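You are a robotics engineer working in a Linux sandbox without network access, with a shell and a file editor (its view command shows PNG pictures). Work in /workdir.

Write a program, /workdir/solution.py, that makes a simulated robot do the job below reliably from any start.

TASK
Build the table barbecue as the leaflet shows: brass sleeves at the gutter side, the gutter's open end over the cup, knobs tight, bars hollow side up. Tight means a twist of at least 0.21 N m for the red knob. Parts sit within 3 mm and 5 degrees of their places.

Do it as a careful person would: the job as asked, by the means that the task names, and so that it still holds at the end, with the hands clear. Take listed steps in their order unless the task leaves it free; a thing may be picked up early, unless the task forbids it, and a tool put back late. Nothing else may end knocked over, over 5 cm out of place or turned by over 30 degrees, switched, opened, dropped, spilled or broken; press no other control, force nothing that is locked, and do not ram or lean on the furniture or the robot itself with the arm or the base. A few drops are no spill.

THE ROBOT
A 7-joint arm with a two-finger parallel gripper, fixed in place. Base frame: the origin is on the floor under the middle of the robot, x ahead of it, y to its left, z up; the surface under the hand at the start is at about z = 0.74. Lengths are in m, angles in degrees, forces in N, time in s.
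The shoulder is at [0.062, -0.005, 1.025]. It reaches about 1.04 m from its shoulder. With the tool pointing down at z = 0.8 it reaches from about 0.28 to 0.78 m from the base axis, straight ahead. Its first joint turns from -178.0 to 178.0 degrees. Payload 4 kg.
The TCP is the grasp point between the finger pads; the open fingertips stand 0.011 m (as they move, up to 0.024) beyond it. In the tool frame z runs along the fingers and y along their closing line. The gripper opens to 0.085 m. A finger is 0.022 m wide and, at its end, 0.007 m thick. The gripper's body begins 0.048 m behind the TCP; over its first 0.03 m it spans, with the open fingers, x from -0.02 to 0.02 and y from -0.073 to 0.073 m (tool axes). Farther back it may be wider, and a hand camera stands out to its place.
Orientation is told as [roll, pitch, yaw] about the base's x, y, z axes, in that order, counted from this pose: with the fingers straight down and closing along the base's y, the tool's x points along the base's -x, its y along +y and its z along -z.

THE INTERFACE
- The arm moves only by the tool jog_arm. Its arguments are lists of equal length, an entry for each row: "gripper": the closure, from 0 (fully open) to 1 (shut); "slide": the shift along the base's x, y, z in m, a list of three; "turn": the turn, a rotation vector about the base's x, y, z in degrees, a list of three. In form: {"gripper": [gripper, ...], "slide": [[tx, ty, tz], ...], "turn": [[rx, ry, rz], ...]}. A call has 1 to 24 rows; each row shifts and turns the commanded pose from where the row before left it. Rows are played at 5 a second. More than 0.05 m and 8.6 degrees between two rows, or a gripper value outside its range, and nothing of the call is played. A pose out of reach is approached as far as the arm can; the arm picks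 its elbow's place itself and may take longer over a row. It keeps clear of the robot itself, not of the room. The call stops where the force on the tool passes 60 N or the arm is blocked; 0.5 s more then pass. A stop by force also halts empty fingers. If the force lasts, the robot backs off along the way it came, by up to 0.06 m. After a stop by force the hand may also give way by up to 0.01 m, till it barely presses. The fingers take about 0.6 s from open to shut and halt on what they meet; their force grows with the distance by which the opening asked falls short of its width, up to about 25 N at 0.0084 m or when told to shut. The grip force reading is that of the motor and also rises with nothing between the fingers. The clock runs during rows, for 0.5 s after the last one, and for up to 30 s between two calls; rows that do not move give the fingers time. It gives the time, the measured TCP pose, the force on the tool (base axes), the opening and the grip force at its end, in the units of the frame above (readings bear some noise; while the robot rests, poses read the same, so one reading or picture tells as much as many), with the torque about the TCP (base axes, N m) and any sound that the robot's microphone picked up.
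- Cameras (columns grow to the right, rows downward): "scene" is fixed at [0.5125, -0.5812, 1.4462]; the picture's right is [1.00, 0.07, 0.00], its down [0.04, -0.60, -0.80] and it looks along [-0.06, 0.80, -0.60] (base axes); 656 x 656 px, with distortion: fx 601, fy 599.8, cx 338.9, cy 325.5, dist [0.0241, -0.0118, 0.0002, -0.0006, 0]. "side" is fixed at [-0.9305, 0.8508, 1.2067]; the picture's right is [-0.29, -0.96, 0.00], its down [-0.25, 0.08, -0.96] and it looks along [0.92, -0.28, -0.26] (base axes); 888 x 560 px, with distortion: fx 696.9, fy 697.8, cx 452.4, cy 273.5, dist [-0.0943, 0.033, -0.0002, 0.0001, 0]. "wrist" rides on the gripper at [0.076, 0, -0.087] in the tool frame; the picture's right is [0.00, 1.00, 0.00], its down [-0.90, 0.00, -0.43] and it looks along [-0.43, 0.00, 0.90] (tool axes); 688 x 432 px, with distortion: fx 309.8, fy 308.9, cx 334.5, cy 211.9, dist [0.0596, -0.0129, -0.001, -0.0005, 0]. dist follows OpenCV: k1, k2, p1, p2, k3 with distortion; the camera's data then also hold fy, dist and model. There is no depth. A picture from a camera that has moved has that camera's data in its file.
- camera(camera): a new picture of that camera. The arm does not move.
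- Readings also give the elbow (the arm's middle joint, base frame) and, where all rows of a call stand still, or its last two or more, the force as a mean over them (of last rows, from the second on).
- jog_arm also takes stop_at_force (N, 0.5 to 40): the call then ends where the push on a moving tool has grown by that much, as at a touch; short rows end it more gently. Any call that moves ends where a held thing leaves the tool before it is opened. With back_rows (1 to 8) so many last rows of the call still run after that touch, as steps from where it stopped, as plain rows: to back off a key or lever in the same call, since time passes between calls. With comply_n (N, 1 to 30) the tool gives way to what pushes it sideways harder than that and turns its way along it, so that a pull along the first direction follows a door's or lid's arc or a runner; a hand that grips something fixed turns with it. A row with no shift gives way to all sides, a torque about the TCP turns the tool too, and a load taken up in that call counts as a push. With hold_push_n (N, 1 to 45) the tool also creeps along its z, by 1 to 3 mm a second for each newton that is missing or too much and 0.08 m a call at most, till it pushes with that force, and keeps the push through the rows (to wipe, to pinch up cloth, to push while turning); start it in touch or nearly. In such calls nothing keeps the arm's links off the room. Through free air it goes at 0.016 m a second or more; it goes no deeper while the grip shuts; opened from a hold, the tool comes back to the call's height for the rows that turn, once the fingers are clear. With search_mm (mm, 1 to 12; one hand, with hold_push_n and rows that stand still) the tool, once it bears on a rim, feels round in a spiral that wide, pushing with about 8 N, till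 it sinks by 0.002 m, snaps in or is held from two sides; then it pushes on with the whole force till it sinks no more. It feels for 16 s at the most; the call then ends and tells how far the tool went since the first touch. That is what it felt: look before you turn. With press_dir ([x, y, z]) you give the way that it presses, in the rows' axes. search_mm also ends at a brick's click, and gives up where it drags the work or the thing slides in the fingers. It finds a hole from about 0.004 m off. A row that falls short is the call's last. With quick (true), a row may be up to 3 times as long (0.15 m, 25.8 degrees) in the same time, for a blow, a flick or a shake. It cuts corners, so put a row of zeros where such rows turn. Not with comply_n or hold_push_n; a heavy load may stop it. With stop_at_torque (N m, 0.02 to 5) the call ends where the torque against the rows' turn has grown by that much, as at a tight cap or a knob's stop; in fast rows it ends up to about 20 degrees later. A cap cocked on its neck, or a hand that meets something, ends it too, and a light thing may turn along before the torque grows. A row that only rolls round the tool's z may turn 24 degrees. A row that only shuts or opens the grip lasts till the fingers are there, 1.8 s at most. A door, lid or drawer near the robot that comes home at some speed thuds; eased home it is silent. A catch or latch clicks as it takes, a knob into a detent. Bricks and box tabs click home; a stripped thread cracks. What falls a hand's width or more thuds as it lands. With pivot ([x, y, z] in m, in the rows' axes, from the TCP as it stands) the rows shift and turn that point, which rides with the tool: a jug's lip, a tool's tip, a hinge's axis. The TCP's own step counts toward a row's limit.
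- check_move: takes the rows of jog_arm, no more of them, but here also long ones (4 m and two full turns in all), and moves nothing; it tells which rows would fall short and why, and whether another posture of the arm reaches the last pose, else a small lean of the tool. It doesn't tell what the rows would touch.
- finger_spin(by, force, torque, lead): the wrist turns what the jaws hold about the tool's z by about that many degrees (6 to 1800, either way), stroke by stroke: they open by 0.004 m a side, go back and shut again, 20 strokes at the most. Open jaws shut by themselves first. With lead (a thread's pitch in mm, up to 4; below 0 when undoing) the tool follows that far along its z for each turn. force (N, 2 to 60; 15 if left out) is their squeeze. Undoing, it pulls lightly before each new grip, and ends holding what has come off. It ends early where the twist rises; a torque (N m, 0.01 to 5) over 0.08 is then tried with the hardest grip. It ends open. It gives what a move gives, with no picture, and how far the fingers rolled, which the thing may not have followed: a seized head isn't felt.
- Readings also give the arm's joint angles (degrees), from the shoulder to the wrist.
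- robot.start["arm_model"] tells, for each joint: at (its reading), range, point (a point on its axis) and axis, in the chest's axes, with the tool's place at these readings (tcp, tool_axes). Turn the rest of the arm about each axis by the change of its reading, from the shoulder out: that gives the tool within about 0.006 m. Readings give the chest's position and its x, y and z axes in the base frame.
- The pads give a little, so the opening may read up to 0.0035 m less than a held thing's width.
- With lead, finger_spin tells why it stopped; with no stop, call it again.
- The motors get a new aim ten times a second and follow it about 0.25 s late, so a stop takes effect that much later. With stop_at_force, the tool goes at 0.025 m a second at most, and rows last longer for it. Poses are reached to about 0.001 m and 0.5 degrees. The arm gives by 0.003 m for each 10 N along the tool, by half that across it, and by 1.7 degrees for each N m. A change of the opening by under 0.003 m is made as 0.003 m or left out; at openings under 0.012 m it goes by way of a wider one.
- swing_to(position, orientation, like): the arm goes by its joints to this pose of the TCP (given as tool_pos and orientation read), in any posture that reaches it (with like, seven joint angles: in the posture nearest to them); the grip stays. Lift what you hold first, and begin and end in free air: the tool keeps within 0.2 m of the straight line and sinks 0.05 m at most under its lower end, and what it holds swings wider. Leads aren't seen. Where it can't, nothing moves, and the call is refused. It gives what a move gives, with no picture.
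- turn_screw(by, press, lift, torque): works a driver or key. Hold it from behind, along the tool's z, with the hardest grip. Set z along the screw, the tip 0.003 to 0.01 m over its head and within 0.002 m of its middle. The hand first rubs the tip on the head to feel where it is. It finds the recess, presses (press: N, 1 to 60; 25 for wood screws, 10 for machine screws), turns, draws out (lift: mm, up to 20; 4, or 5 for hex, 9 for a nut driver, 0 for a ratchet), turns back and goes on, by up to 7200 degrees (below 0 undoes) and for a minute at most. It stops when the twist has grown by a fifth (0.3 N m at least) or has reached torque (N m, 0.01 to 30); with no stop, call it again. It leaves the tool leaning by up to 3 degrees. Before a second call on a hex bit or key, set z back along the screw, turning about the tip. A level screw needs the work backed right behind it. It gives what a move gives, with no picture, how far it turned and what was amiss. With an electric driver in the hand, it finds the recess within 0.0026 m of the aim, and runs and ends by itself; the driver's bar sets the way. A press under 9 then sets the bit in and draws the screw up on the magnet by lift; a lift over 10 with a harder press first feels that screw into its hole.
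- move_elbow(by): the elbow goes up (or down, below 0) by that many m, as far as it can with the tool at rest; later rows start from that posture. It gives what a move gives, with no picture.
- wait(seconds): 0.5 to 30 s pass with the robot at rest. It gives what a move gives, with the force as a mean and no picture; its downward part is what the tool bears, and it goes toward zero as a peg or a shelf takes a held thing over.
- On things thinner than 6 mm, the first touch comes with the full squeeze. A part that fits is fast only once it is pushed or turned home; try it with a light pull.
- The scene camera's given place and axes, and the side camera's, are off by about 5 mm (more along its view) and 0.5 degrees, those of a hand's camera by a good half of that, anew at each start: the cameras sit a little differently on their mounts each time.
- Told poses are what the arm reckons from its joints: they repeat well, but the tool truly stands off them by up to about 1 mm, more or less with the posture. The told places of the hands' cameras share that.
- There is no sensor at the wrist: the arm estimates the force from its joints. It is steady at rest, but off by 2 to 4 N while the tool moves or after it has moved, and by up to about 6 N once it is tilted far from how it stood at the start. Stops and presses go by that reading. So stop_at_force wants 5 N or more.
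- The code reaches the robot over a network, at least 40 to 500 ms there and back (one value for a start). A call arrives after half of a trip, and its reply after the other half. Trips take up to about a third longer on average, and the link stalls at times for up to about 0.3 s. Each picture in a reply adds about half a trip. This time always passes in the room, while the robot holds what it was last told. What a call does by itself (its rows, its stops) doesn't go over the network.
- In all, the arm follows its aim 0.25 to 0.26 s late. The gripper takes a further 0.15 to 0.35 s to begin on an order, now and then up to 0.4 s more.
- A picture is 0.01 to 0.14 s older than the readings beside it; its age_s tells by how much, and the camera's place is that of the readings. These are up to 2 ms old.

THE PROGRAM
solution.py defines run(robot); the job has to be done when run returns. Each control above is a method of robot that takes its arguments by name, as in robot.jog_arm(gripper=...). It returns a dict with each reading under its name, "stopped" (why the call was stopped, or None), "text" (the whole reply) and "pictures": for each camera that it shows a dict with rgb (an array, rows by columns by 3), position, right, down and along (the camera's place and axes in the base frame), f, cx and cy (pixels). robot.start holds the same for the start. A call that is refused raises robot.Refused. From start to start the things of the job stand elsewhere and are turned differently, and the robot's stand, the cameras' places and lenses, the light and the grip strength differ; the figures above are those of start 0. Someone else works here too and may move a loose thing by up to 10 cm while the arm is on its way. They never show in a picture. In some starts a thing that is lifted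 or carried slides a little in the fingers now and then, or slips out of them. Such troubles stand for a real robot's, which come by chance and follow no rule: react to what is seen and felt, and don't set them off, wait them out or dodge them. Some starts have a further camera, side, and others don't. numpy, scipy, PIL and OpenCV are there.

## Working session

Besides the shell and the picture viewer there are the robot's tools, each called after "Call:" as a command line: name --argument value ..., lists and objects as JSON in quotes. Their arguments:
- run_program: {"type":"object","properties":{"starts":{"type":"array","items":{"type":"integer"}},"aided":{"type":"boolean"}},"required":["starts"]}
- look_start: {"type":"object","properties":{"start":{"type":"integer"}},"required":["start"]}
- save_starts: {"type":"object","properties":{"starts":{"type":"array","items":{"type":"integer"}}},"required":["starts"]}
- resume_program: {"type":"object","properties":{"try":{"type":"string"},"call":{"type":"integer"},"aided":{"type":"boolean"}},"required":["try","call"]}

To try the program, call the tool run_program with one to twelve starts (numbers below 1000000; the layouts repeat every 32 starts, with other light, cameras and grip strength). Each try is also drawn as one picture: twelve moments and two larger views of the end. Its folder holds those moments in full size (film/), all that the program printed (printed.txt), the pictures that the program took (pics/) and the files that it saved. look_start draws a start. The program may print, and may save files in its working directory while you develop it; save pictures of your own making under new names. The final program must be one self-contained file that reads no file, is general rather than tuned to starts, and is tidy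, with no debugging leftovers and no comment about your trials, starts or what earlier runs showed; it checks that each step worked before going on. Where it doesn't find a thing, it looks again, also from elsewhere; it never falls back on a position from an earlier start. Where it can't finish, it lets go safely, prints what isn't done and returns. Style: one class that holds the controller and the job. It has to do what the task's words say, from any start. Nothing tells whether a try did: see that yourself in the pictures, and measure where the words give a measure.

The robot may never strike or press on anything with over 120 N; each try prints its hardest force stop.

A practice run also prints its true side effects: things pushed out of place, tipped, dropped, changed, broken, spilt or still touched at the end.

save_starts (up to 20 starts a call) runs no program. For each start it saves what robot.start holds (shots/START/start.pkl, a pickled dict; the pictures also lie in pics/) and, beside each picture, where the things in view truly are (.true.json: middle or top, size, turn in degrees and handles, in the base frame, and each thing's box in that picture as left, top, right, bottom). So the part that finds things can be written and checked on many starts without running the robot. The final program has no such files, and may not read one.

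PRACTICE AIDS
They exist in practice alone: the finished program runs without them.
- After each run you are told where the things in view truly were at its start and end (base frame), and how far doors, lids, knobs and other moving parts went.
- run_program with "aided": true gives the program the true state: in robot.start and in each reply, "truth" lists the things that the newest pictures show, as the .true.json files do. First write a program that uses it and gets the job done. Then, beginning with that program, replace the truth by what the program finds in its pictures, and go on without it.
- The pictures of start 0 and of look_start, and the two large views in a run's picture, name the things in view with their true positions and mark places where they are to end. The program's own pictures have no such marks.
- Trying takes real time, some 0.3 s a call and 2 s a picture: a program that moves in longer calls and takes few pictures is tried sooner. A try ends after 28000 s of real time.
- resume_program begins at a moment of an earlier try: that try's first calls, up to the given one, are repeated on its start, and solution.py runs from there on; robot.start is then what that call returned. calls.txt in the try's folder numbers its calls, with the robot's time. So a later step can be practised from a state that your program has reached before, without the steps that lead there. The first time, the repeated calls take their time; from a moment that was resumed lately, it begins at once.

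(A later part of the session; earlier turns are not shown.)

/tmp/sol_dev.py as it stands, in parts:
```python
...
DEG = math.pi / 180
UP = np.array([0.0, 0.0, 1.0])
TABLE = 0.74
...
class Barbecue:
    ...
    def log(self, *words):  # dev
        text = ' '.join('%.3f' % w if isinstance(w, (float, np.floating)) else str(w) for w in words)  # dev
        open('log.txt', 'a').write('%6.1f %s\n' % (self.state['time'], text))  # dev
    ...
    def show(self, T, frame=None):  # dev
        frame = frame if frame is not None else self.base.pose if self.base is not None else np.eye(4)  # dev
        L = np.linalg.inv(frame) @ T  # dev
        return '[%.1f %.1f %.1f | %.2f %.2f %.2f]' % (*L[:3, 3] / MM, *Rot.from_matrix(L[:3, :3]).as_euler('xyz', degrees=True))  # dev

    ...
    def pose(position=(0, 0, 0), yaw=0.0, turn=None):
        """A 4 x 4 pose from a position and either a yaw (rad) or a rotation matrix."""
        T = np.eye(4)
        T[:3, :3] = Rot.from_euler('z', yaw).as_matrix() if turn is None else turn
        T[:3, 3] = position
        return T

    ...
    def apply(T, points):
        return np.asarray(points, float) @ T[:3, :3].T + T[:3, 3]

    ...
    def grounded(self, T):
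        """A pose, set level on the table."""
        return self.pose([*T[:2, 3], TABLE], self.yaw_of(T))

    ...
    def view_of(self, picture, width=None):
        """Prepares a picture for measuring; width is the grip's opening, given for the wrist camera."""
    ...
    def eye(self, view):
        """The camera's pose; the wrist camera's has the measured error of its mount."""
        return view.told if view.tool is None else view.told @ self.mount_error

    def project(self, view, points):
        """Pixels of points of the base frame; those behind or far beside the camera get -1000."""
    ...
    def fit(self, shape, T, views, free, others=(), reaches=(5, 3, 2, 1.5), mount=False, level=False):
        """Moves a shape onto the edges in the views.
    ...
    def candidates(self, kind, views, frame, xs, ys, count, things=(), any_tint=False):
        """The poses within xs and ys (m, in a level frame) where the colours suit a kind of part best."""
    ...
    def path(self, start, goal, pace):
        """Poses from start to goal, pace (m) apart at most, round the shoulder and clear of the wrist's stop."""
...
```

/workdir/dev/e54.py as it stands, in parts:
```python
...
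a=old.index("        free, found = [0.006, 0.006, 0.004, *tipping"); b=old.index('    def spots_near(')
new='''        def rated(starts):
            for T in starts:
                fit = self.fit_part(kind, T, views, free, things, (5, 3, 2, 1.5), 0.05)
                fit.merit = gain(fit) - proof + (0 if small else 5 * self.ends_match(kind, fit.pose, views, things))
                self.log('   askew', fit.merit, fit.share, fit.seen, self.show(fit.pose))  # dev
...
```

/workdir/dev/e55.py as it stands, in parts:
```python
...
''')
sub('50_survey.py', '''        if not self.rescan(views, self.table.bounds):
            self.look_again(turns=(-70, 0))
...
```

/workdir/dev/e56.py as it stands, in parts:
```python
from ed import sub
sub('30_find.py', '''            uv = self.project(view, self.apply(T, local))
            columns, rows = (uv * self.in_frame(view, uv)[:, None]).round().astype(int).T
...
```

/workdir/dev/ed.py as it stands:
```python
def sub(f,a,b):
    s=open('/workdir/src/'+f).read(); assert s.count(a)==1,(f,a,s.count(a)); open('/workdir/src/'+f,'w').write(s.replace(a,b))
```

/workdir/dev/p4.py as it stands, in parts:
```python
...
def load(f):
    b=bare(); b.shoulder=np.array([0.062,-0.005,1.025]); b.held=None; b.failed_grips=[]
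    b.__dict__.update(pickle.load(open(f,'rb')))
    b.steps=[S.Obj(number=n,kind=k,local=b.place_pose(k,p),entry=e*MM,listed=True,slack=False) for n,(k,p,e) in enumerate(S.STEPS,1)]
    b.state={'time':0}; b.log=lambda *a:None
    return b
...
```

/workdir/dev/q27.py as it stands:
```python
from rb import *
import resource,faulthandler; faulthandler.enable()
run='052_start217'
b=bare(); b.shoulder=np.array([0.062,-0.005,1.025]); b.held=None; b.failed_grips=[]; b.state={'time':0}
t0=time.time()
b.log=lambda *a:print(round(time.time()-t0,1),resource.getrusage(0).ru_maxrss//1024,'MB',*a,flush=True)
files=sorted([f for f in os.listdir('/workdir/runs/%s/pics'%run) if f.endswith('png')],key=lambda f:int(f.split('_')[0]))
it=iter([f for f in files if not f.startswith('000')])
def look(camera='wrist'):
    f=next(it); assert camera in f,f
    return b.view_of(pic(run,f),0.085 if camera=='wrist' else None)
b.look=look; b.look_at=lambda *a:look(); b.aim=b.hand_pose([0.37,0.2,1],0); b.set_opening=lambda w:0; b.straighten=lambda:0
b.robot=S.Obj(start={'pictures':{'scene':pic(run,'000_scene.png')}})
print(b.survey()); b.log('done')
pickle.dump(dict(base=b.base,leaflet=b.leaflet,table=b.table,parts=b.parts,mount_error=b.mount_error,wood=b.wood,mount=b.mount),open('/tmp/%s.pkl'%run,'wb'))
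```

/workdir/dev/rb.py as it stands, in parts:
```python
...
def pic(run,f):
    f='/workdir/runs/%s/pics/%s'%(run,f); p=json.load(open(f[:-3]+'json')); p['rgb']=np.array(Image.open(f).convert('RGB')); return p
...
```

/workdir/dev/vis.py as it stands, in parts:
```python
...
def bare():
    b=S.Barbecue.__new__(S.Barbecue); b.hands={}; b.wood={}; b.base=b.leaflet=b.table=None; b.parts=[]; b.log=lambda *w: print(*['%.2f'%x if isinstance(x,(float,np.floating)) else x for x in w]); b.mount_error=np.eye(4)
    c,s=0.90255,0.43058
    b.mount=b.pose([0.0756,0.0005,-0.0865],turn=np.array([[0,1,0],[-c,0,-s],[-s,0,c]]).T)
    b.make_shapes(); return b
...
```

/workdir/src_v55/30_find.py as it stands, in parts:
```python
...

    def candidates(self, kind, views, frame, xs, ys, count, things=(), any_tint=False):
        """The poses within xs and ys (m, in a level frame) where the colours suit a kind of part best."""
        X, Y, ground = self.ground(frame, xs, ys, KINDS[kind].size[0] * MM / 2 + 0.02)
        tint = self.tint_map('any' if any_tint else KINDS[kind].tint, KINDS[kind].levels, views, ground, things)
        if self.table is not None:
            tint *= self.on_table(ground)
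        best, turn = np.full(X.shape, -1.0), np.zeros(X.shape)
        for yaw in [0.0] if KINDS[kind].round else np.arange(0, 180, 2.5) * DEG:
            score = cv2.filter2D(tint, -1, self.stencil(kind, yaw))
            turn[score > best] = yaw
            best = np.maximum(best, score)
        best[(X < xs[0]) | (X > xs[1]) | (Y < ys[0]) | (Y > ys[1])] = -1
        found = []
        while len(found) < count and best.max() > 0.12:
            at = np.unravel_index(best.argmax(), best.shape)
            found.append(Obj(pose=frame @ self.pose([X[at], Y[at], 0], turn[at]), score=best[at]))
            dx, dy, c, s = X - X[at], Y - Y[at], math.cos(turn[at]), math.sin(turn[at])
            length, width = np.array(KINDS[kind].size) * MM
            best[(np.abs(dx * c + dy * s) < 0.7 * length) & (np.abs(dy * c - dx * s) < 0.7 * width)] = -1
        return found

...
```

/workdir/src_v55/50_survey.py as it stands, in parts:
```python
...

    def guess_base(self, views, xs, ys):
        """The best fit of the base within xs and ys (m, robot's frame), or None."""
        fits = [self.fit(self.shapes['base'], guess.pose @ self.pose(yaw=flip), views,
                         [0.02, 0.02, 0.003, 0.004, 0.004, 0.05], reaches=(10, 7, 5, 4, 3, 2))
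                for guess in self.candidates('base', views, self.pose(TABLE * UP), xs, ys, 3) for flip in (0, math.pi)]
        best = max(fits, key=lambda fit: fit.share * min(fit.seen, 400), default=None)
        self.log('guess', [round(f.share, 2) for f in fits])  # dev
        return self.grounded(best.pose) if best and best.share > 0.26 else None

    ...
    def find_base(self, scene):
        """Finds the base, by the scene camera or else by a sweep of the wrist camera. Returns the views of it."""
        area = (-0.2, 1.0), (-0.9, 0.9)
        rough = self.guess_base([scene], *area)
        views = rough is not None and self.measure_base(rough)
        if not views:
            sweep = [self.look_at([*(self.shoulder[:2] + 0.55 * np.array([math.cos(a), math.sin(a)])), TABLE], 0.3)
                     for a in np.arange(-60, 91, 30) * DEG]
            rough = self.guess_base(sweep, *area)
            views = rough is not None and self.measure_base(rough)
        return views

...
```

View /tmp/a.png

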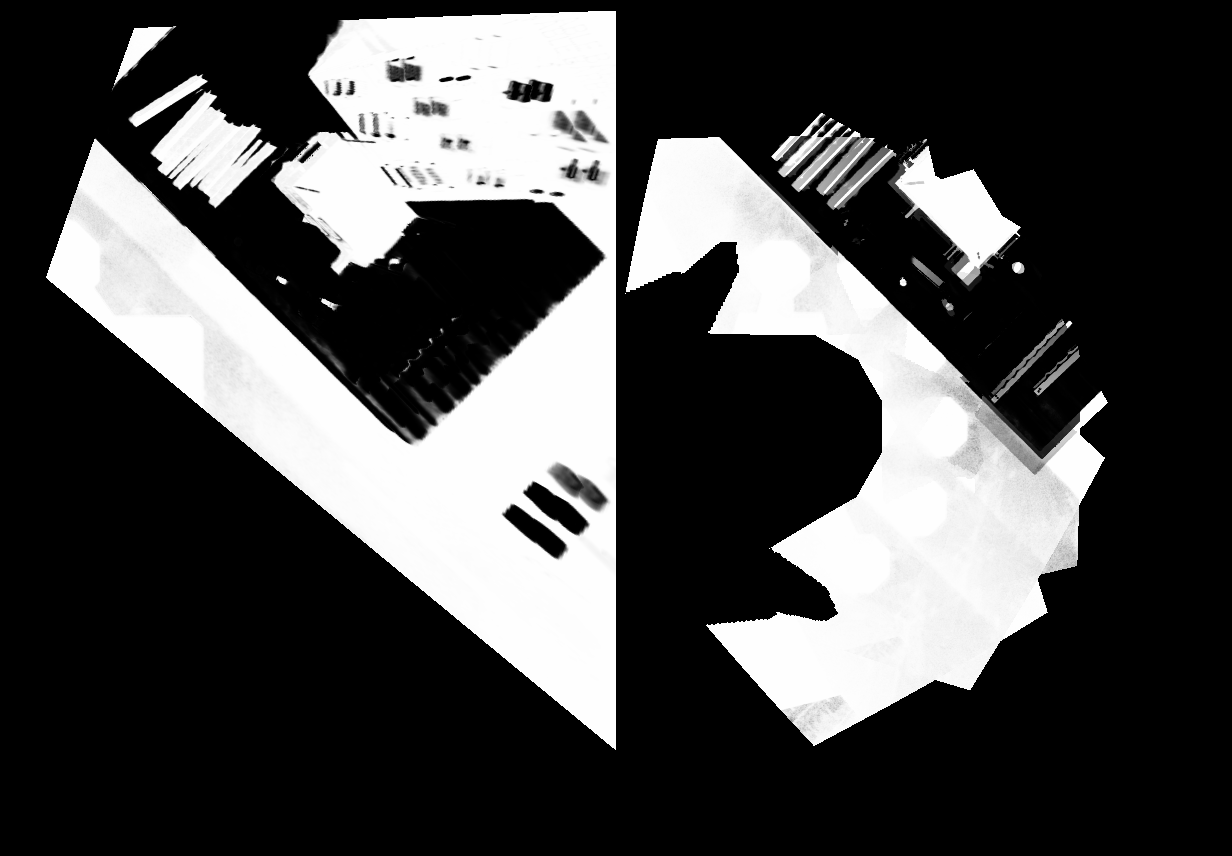

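```bash
cd /workdir/dev; cat > e58.py <<'E'
from ed import sub
sub('50_survey.py', '''    def guess_base(self, views, xs, ys):
        """The best fit of the base within xs and ys (m, robot's frame), or None."""
        fits = [self.fit(self.shapes['base'], guess.pose @ self.pose(yaw=flip), views,
                         [0.02, 0.02, 0.003, 0.004, 0.004, 0.05], reaches=(10, 7, 5, 4, 3, 2))
                for guess in self.candidates('base', views, self.pose(TABLE * UP), xs, ys, 3) for flip in (0, math.pi)]
''', '''    def guess_base(self, views, least):
        """The base's rough pose before the robot, if the views show the least share of its edges; else None."""
        guesses = self.candidates('base', views, self.pose(TABLE * UP), (-0.2, 1.0), (-0.9, 0.9), 14)
        fits = [self.fit(self.shapes['base'], guess.pose @ self.pose(yaw=flip), views,
                         [0.02, 0.02, 0.003, 0.004, 0.004, 0.05], reaches=(10, 7, 5, 4, 3, 2))
                for guess in guesses for flip in (0, math.pi)]
''')
sub('50_survey.py', "if best and best.share > 0.26 else None", "if best and best.share > least else None")
sub('50_survey.py', '''        area = (-0.2, 1.0), (-0.9, 0.9)
        rough = self.guess_base([scene], *area)
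''', '''        rough = self.guess_base([scene], 0.26)
''')
sub('50_survey.py', "rough = self.guess_base(sweep, *area)", "rough = self.guess_base(sweep, 0.15)")
E
python e58.py; cat > q33.py <<'E'
from rb import *
import glob,sys
seen={}
for d in sorted(glob.glob('/workdir/runs/*_start*')):
    if os.path.exists(d+'/pics/000_scene.png'): seen.setdefault(int(d.split('start')[1]),d+'/pics/000_scene.png')
for d in glob.glob('/workdir/shots/*/pics/000_scene.png'): seen.setdefault(int(d.split('/')[3]),d)
for s in sorted(seen)[int(sys.argv[1])::2]:
    f=seen[s]; p=json.load(open(f[:-3]+'json')); p['rgb']=np.array(Image.open(f).convert('RGB'))
    b=bare(); b.held=None; L=[]; b.log=lambda *a:L.append(a[1])
    t=time.time(); T=b.guess_base([b.view_of(p)],0.26); sh=np.array(L[0]).reshape(-1,2).max(1); k=sh.argmax()
    print(s,'layout',s%32,'rank',k,'share',sh[k],'next',np.sort(sh)[-2],None if T is None else T[:2,3].round(2),round(time.time()-t,1),flush=True)
E
(timeout 330 python q33.py 0 > /tmp/g0.log &); sleep 2; timeout 330 python q33.py 1 > /tmp/g1.log; sleep 3; cat /tmp/g0.log /tmp/g1.log | sort -k3,3n -k1,1n | awk '{print $1,"L"$3,"r"$5,$7,$9,$10,$11,$12}' | tr '\n' ';'
```

```text
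0 L0 r1 0.73 0.22 [0.49 0.48] 4.5;96 L0 r0 0.75 0.24 [0.49 0.5 ];160 L0 r0 0.7 0.24 [0.48 0.49] 4.2;224 L0 r0 0.74 0.37 [0.5 0.48] 4.3;1 L1 r1 0.72 0.24 [0.45 0.39] 4.4;97 L1 r2 0.71 0.22 [0.46 0.4 ];225 L1 r1 0.74 0.23 [0.46 0.4 ];2 L2 r0 0.68 0.16 [0.49 0.5 ];34 L2 r0 0.67 0.3 [0.48 0.49] 4.3;98 L2 r0 0.71 0.23 [0.49 0.49] 4.3;130 L2 r0 0.7 0.18 [0.49 0.49] 4.2;162 L2 r0 0.72 0.3 [0.49 0.49] 4.3;226 L2 r0 0.69 0.2 [0.49 0.49] 4.3;3 L3 r0 0.66 0.31 [0.59 0.46] 4.4;35 L3 r0 0.68 0.35 [0.6 0.44] 4.4;99 L3 r0 0.67 0.35 [0.6 0.46] 4.2;163 L3 r0 0.72 0.22 [0.59 0.46] 4.6;227 L3 r0 0.76 0.39 [0.61 0.46] 4.3;4 L4 r1 0.73 0.21 [0.49 0.42] 4.4;100 L4 r1 0.7 0.16 [0.49 0.43] 4.1;228 L4 r1 0.5 0.2 [0.49 0.42] 4.2;5 L5 r0 0.69 0.33 [0.38 0.47] 4.4;101 L5 r1 0.69 0.24 [0.39 0.46] 4.0;165 L5 r1 0.75 0.25 [0.38 0.45] 4.6;229 L5 r0 0.73 0.31 [0.39 0.45] 4.2;6 L6 r1 0.44 0.28 [0.39 0.46] 4.3;38 L6 r2 0.75 0.21 [0.39 0.46] 4.3;70 L6 r0 0.71 0.25 [0.39 0.46] 4.3;102 L6 r2 0.58 0.26 [0.39 0.46] 4.1;230 L6 r1 0.31 0.23 [0.38 0.43] 4.2;7 L7 r0 0.68 0.34 [0.56 0.5 ];103 L7 r0 0.69 0.25 [0.56 0.5 ];135 L7 r0 0.71 0.19 [0.57 0.49] 4.4;231 L7 r0 0.71 0.15 [0.57 0.5 ];8 L8 r1 0.72 0.16 [0.47 0.58] 4.3;104 L8 r0 0.72 0.16 [0.48 0.57] 4.2;168 L8 r0 0.72 0.2 [0.5 0.57] 4.4;200 L8 r0 0.74 0.21 [0.5 0.57] 4.2;232 L8 r3 0.69 0.19 [0.49 0.57] 4.1;9 L9 r1 0.66 0.16 [ 0.6 -0.11];41 L9 r0 0.23 0.23 None 4.4 ;105 L9 r0 0.71 0.14 [ 0.6 -0.11];201 L9 r0 0.73 0.19 [ 0.58 -0.11];233 L9 r2 0.23 0.2 None 4.2 ;10 L10 r0 0.76 0.35 [0.53 0.45] 4.3;106 L10 r2 0.54 0.29 [0.53 0.46] 4.1;170 L10 r0 0.7 0.16 [0.52 0.45] 4.2;202 L10 r0 0.7 0.18 [0.53 0.47] 4.2;11 L11 r0 0.75 0.29 [0.54 0.53] 4.3;203 L11 r0 0.76 0.22 [0.52 0.52] 4.1;12 L12 r0 0.76 0.17 [0.53 0.39] 4.2;44 L12 r0 0.71 0.17 [0.54 0.39] 4.4;108 L12 r0 0.7 0.2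 [0.54 0.4 ];204 L12 r0 0.74 0.24 [0.52 0.38] 4.0;13 L13 r1 0.72 0.24 [0.57 0.43] 4.2;109 L13 r0 0.72 0.29 [0.57 0.44] 4.1;141 L13 r5 0.7 0.29 [0.57 0.42] 4.3;173 L13 r0 0.72 0.21 [0.56 0.43] 4.2;205 L13 r0 0.56 0.27 [0.58 0.44] 4.2;14 L14 r5 0.51 0.2 [0.51 0.35] 4.3;110 L14 r0 0.74 0.28 [0.49 0.36] 4.2;206 L14 r2 0.47 0.27 [0.51 0.35] 4.1;15 L15 r3 0.36 0.25 [0.48 0.51] 4.4;111 L15 r0 0.73 0.33 [0.49 0.49] 4.2;207 L15 r1 0.75 0.15 [0.5 0.49] 4.3;16 L16 r2 0.77 0.18 [0.53 0.51] 4.4;112 L16 r0 0.68 0.17 [0.53 0.54] 4.2;176 L16 r1 0.45 0.15 [0.51 0.55] 4.2;208 L16 r0 0.73 0.24 [0.53 0.53] 4.4;17 L17 r0 0.33 0.26 [0.59 0.41] 4.3;113 L17 r0 0.72 0.21 [0.6 0.39] 4.3;209 L17 r0 0.72 0.26 [0.6 0.38] 4.3;18 L18 r1 0.71 0.21 [0.53 0.45] 4.3;114 L18 r0 0.71 0.26 [0.53 0.46] 4.3;146 L18 r4 0.21 0.2 None 4.2 ;210 L18 r0 0.73 0.14 [0.52 0.44] 4.3;19 L19 r0 0.73 0.24 [0.46 0.53] 4.2;115 L19 r0 0.7 0.17 [0.46 0.53] 4.3;179 L19 r0 0.75 0.17 [0.46 0.53] 4.1;211 L19 r0 0.71 0.23 [0.46 0.53] 4.3;20 L20 r0 0.69 0.11 [0.53 0.45] 4.3;116 L20 r0 0.59 0.19 [0.52 0.46] 4.3;212 L20 r2 0.69 0.17 [0.53 0.45] 4.2;21 L21 r0 0.74 0.26 [0.5 0.43] 4.4;117 L21 r2 0.64 0.2 [0.49 0.42] 4.4;213 L21 r0 0.73 0.18 [0.49 0.41] 4.3;22 L22 r2 0.23 0.23 None 4.4 ;118 L22 r1 0.72 0.18 [0.57 0.43] 4.3;214 L22 r0 0.73 0.16 [0.55 0.41] 4.3;23 L23 r0 0.77 0.17 [0.5 0.36] 4.3;119 L23 r1 0.7 0.23 [0.51 0.37] 4.1;151 L23 r2 0.64 0.2 [0.5 0.34] 4.2;183 L23 r0 0.65 0.17 [0.49 0.36] 4.2;215 L23 r2 0.36 0.19 [0.48 0.34] 4.1;24 L24 r0 0.67 0.22 [0.6 0.37] 4.3;120 L24 r2 0.67 0.35 [0.6 0.39] 4.2;216 L24 r1 0.75 0.17 [0.61 0.4 ];25 L25 r0 0.67 0.18 [0.49 0.49] 4.2;217 L25 r0 0.67 0.37 [0.5 0.5] 4.4;26 L26 r6 0.24 0.2 None 4.1 ;186 L26 r0 0.75 0.2 [0.55 0.5 ];218 L26 r0 0.7 0.22 [0.55 0.49] 4.5;27 L27 r4 0.65 0.29 [0.56 0.35] 4.2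;219 L27 r1 0.5 0.38 [0.57 0.34] 4.5;28 L28 r0 0.69 0.2 [0.53 0.39] 4.2;156 L28 r0 0.71 0.23 [0.53 0.39] 4.2;220 L28 r0 0.67 0.2 [0.53 0.4 ];29 L29 r0 0.69 0.28 [0.43 0.5 ];61 L29 r1 0.69 0.19 [0.41 0.49] 4.3;189 L29 r0 0.68 0.26 [0.42 0.5 ];221 L29 r0 0.67 0.16 [0.42 0.48] 4.2;30 L30 r0 0.7 0.26 [0.46 0.4 ];62 L30 r0 0.72 0.17 [0.46 0.4 ];222 L30 r0 0.68 0.23 [0.46 0.4 ];31 L31 r0 0.7 0.2 [0.58 0.5 ];63 L31 r0 0.73 0.21 [0.56 0.49] 4.3;223 L31 r0 0.72 0.28 [0.56 0.51] 4.3;
```

```bash
cd /workdir/dev; cat > q34.py <<'E'
from rb import *
import glob,sys
seen={}
for d in sorted(glob.glob('/workdir/runs/*_start*')):
    if os.path.exists(d+'/pics/000_scene.png'): seen.setdefault(int(d.split('start')[1]),d+'/pics/000_scene.png')
for d in glob.glob('/workdir/shots/*/pics/000_scene.png'): seen.setdefault(int(d.split('/')[3]),d)
ims=[]
for s in (41,233,146,22,26,230,17,219):
    f=seen[s]; p=json.load(open(f[:-3]+'json')); p['rgb']=np.array(Image.open(f).convert('RGB'))
    b=bare(); b.held=None; v=b.view_of(p); im=p['rgb'].copy(); print(s)
    for k,g in enumerate(b.candidates('base',[v],b.pose(0.74*S.UP),(-0.2,1.0),(-0.9,0.9),14)):
        F=max([b.fit(b.shapes['base'],g.pose@b.pose(yaw=f),[v],[0.02,0.02,0.003,0.004,0.004,0.05],reaches=(10,7,5,4,3,2)) for f in (0,np.pi)],key=lambda f:f.share)
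        if F.share>0.19:
            print('  ',k,round(float(g.score),2),round(F.share,2),F.seen,b.show(F.pose,np.eye(4)))
        if k<5 or F.share>0.19:
            uv=b.project(v,b.apply(g.pose,np.array([[-.15,-.095,.03],[.15,-.095,.03],[.15,.095,.03],[-.15,.095,.03]])))
            cv2.polylines(im,[uv.astype(np.int32)],True,(0,255,0) if F.share>0.19 else (0,0,255),2)
    ims.append(cv2.resize(im,(460,460)))
Image.fromarray(np.vstack([np.hstack(ims[:4]),np.hstack(ims[4:])])).save('/tmp/a.png')
E
timeout 200 python q34.py
```

```text
41
   0 0.53 0.23 2080 [558.7 -146.9 746.7 | 0.08 0.41 -179.47]
   13 0.31 0.23 1999 [830.3 53.3 741.6 | 0.05 -0.13 100.19]
233
   1 0.53 0.2 1819 [563.8 -165.1 743.7 | 0.22 -0.22 3.55]
   2 0.52 0.23 1967 [481.9 211.2 736.3 | 0.29 0.18 8.13]
146
   2 0.5 0.19 2056 [578.9 392.6 737.7 | 0.25 -0.07 -137.86]
   4 0.47 0.21 2106 [213.9 576.1 739.1 | -0.01 0.09 -129.09]
   10 0.38 0.2 1259 [938.4 -415.8 739.3 | 0.16 -0.00 50.16]
22
   2 0.52 0.23 1799 [584.3 362.0 735.8 | 0.32 0.04 46.47]
   8 0.43 0.23 1909 [872.4 504.3 727.0 | -0.40 0.04 -88.52]
26
   1 0.52 0.2 1930 [584.2 429.7 739.5 | 0.06 0.08 -134.84]
   6 0.45 0.24 1889 [919.9 560.9 730.6 | -0.08 0.04 -88.59]
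230
   1 0.47 0.31 2008 [379.4 434.6 746.8 | -0.39 0.22 143.92]
   6 0.4 0.23 2101 [46.0 549.3 757.8 | 0.40 0.35 -135.73]
17
   0 0.51 0.33 2034 [588.4 410.3 751.6 | -0.58 0.11 135.84]
   2 0.47 0.26 2013 [251.5 551.8 732.9 | 0.25 0.08 47.06]
219
   1 0.5 0.5 1978 [568.1 344.3 745.4 | 0.76 -0.51 -44.06]
   3 0.47 0.38 1861 [222.4 425.9 740.6 | -0.19 0.20 -137.52]
   11 0.34 0.22 1800 [713.5 486.4 729.7 | 1.17 0.64 133.28]
```

View /tmp/a.png

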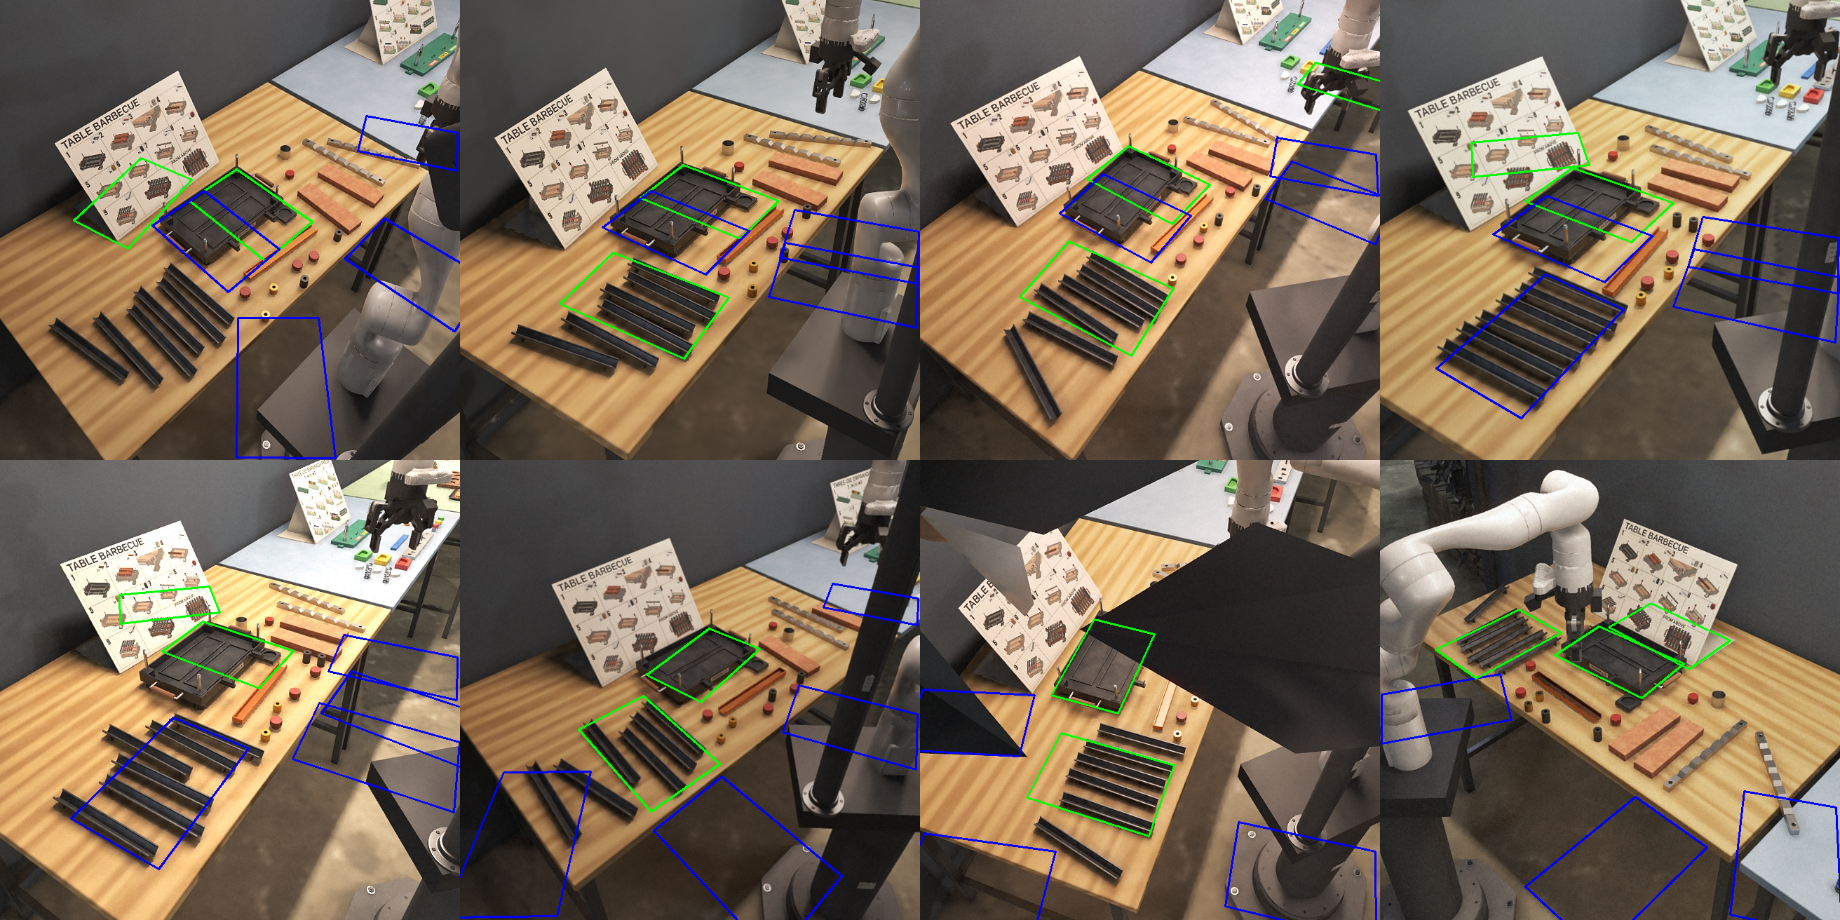

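```bash
cd /workdir/dev; cat > e59.py <<'E'
from ed import sub
sub('30_find.py', '''count, things=(), any_tint=False):
        """The poses within xs and ys (m, in a level frame) where the colours suit a kind of part best."""
''', '''count, things=(), any_tint=False, turns=(0, 180)):
        """The poses within xs, ys (m) and turns (degrees) of a level frame where the colours suit a kind best."""
''')
sub('30_find.py', "else np.arange(0, 180, 2.5) * DEG:", "else np.arange(*turns, 2.5) * DEG:")
sub('50_survey.py', '''        guesses = self.candidates('base', views, self.pose(TABLE * UP), (-0.2, 1.0), (-0.9, 0.9), 14)
        fits = [self.fit(self.shapes['base'], guess.pose @ self.pose(yaw=flip), views,
                         [0.02, 0.02, 0.003, 0.004, 0.004, 0.05], reaches=(10, 7, 5, 4, 3, 2))
                for guess in guesses for flip in (0, math.pi)]
        best = max(fits, key=lambda fit: fit.share * min(fit.seen, 400), default=None)
        self.log('guess', [round(f.share, 2) for f in fits])  # dev
        return self.grounded(best.pose) if best and best.share > least else None
''', '''        def ranked(starts):
            fits = [self.fit(self.shapes['base'], T, views, [0.02, 0.02, 0.003, 0.004, 0.004, 0.05],
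                             reaches=(10, 7, 5, 4, 3, 2)) for T in starts]
            return sorted(fits, key=lambda fit: -fit.share * min(fit.seen, 400))

        area = self.pose(TABLE * UP), (-0.2, 1.0), (-0.9, 0.9)
        rough = ranked(guess.pose for turn in range(0, 180, 45)
                       for guess in self.candidates('base', views, *area, 7, turns=(turn, turn + 45)))
        fits = ranked(self.grounded(fit.pose) @ self.pose([x, y, 0], flip) for fit in rough[:4] for flip in (0, math.pi)
                      for x, y in ((0, 0), (0.025, 0), (-0.025, 0), (0, 0.025), (0, -0.025)))
        self.log('guess', rough, fits)  # dev
        return self.grounded(fits[0].pose) if fits and fits[0].share > least else None
''')
E
python e59.py; cat > q33.py <<'E'
from rb import *
import glob,sys
seen={}
for d in sorted(glob.glob('/workdir/runs/*_start*')):
    if os.path.exists(d+'/pics/000_scene.png'): seen.setdefault(int(d.split('start')[1]),d+'/pics/000_scene.png')
for d in glob.glob('/workdir/shots/*/pics/000_scene.png'): seen.setdefault(int(d.split('/')[3]),d)
hard=[41,233,146,22,26,230,17,219,232,6,15,215,176,206,14,228,141,27,106,102,205,116,227,217,224,120]
for s in (hard+[s for s in sorted(seen) if s not in hard][::4])[int(sys.argv[1])::2]:
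    f=seen[s]; p=json.load(open(f[:-3]+'json')); p['rgb']=np.array(Image.open(f).convert('RGB'))
    b=bare(); b.held=None; L=[]; b.log=lambda *a:L.extend(a[1:])
    t=time.time(); T=b.guess_base([b.view_of(p)],0.26); R,F=L
    far=[f.share for f in R+F if np.linalg.norm((f.pose-F[0].pose)[:2,3])>0.1]
    print(s,'L%d'%(s%32),'%.2f far %.2f'%(F[0].share,max(far)),None if T is None else T[:2,3].round(2),'%.0fs'%(time.time()-t),flush=True)
if sys.argv[1]=='1':
    b=bare(); b.held=None; L=[]; b.log=lambda *a:L.extend(a[1:]); t=time.time()
    T=b.guess_base([b.view_of(pic('055_start232','%03d_wrist.png'%n),0.085) for n in (8,10,13,15,18,20)],0.15); R,F=L
    print('sweep',T[:2,3],F[0].share,max(f.share for f in R+F if np.linalg.norm((f.pose-F[0].pose)[:2,3])>0.1),time.time()-t)
E
(timeout 400 python q33.py 0 > /tmp/g0.log &); timeout 400 python q33.py 1 > /tmp/g1.log; sleep 2; cat /tmp/g0.log /tmp/g1.log | tr '\n' ';'
```

```text
41 L9 0.75 far 0.30 [ 0.61 -0.09] 10s;146 L18 0.74 far 0.27 [0.54 0.47] 10s;26 L26 0.79 far 0.26 [0.56 0.5 ] 10s;17 L17 0.43 far 0.31 [0.61 0.4 ] 9s;232 L8 0.70 far 0.29 [0.5  0.57] 9s;15 L15 0.71 far 0.28 [0.5 0.5] 9s;176 L16 0.76 far 0.32 [0.53 0.53] 10s;14 L14 0.76 far 0.30 [0.51 0.36] 9s;141 L13 0.69 far 0.30 [0.57 0.42] 10s;106 L10 0.64 far 0.31 [0.53 0.47] 10s;205 L13 0.56 far 0.33 [0.58 0.44] 10s;227 L3 0.76 far 0.42 [0.61 0.46] 9s;224 L0 0.76 far 0.41 [0.5  0.49] 10s;0 L0 0.76 far 0.38 [0.49 0.49] 10s;9 L9 0.69 far 0.39 [ 0.6  -0.11] 9s;20 L20 0.70 far 0.31 [0.53 0.45] 10s;31 L31 0.70 far 0.22 [0.58 0.5 ] 10s;70 L6 0.72 far 0.29 [0.39 0.46] 9s;104 L8 0.72 far 0.32 [0.48 0.57] 9s;114 L18 0.71 far 0.30 [0.53 0.46] 9s;156 L28 0.71 far 0.31 [0.53 0.39] 9s;179 L19 0.74 far 0.33 [0.46 0.53] 9s;204 L12 0.77 far 0.32 [0.52 0.38] 9s;214 L22 0.73 far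 0.27 [0.55 0.41] 9s;226 L2 0.69 far 0.21 [0.49 0.49] 9s;233 L9 0.78 far 0.35 [ 0.62 -0.1 ] 10s;22 L22 0.75 far 0.33 [0.56 0.42] 10s;230 L6 0.71 far 0.20 [0.39 0.45] 10s;219 L27 0.64 far 0.39 [0.57 0.35] 10s;6 L6 0.75 far 0.30 [0.39 0.46] 10s;215 L23 0.72 far 0.35 [0.49 0.36] 9s;206 L14 0.74 far 0.36 [0.5  0.35] 9s;228 L4 0.50 far 0.22 [0.49 0.42] 10s;27 L27 0.73 far 0.35 [0.56 0.36] 10s;102 L6 0.74 far 0.28 [0.38 0.46] 10s;116 L20 0.80 far 0.32 [0.52 0.46] 10s;217 L25 0.67 far 0.35 [0.5 0.5] 10s;120 L24 0.67 far 0.38 [0.6  0.39] 10s;4 L4 0.73 far 0.27 [0.5  0.42] 10s;13 L13 0.72 far 0.31 [0.57 0.43] 10s;25 L25 0.65 far 0.24 [0.49 0.49] 10s;44 L12 0.71 far 0.20 [0.54 0.39] 10s;99 L3 0.67 far 0.37 [0.6  0.46] 9s;110 L14 0.74 far 0.30 [0.49 0.36] 9s;119 L23 0.70 far 0.24 [0.51 0.37] 9s;165 L5 0.75 far 0.29 [0.38 0.45] 9s;200 L8 0.75 far 0.38 [0.5  0.57] 9s;210 L18 0.73 far 0.33 [0.52 0.44] 9s;221 L29 0.71 far 0.38 [0.42 0.49] 9s;sweep [0.49862041 0.56932457] 0.6658708881472681 0.15598306897425757 38.08115005493164;
```

```bash
cd /workdir/dev; python - <<'E'
from ed import sub
sub('50_survey.py', "self.guess_base([scene], 0.26)", "self.guess_base([scene], 0.4)")
sub('50_survey.py', "self.guess_base(sweep, 0.15)", "self.guess_base(sweep, 0.2)")
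sub('50_survey.py', '''"""The base's rough pose before the robot, if the views show the least share of its edges; else None."""''', '''"""The base's rough pose, if the views show more than a share (least) of its edges; else None."""''')
E
cd ..; cp -r src src_v56; python dev/final.py -l -w; awk 'length>120' solution.py | wc -l; python -c "import solution"; diff solution_v55.py solution.py; cd dev; timeout 200 python q27.py | tail -3 | cut -c1-120
```

```text
unused attrs {None}
2018 lines 0 long
0
548,549c548,549
<     def candidates(self, kind, views, frame, xs, ys, count, things=(), any_tint=False):
<         """The poses within xs and ys (m, in a level frame) where the colours suit a kind of part best."""
---
>     def candidates(self, kind, views, frame, xs, ys, count, things=(), any_tint=False, turns=(0, 180)):
>         """The poses within xs, ys (m) and turns (degrees) of a level frame where the colours suit a kind best."""
555c555
<         for yaw in [0.0] if KINDS[kind].round else np.arange(0, 180, 2.5) * DEG:
---
>         for yaw in [0.0] if KINDS[kind].round else np.arange(*turns, 2.5) * DEG:
978,984c978,990
<     def guess_base(self, views, xs, ys):
<         """The best fit of the base within xs and ys (m, robot's frame), or None."""
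<         fits = [self.fit(self.shapes['base'], guess.pose @ self.pose(yaw=flip), views,
<                          [0.02, 0.02, 0.003, 0.004, 0.004, 0.05], reaches=(10, 7, 5, 4, 3, 2))
<                 for guess in self.candidates('base', views, self.pose(TABLE * UP), xs, ys, 3) for flip in (0, math.pi)]
<         best = max(fits, key=lambda fit: fit.share * min(fit.seen, 400), default=None)
<         return self.grounded(best.pose) if best and best.share > 0.26 else None
---
>     def guess_base(self, views, least):
>         """The base's rough pose, if the views show more than a share (least) of its edges; else None."""
>         def ranked(starts):
>             fits = [self.fit(self.shapes['base'], T, views, [0.02, 0.02, 0.003, 0.004, 0.004, 0.05],
>                              reaches=(10, 7, 5, 4, 3, 2)) for T in starts]
>             return sorted(fits, key=lambda fit: -fit.share * min(fit.seen, 400))
> 
>         area = self.pose(TABLE * UP), (-0.2, 1.0), (-0.9, 0.9)
>         rough = ranked(guess.pose for turn in range(0, 180, 45)
>                        for guess in self.candidates('base', views, *area, 7, turns=(turn, turn + 45)))
>         fits = ranked(self.grounded(fit.pose) @ self.pose([x, y, 0], flip) for fit in rough[:4] for flip in (0, math.pi)
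>                       for x, y in ((0, 0), (0.025, 0), (-0.025, 0), (0, 0.025), (0, -0.025)))
>         return self.grounded(fits[0].pose) if fits and fits[0].share > least else None
1027,1028c1033
<         area = (-0.2, 1.0), (-0.9, 0.9)
<         rough = self.guess_base([scene], *area)
---
>         rough = self.guess_base([scene], 0.4)
1033c1038
<             rough = self.guess_base(sweep, *area)
---
>             rough = self.guess_base(sweep, 0.2)
48.6 348 MB knob [5.3 -278.2 0.0 | 0.00 0.00 0.00]
True
48.6 348 MB done
```

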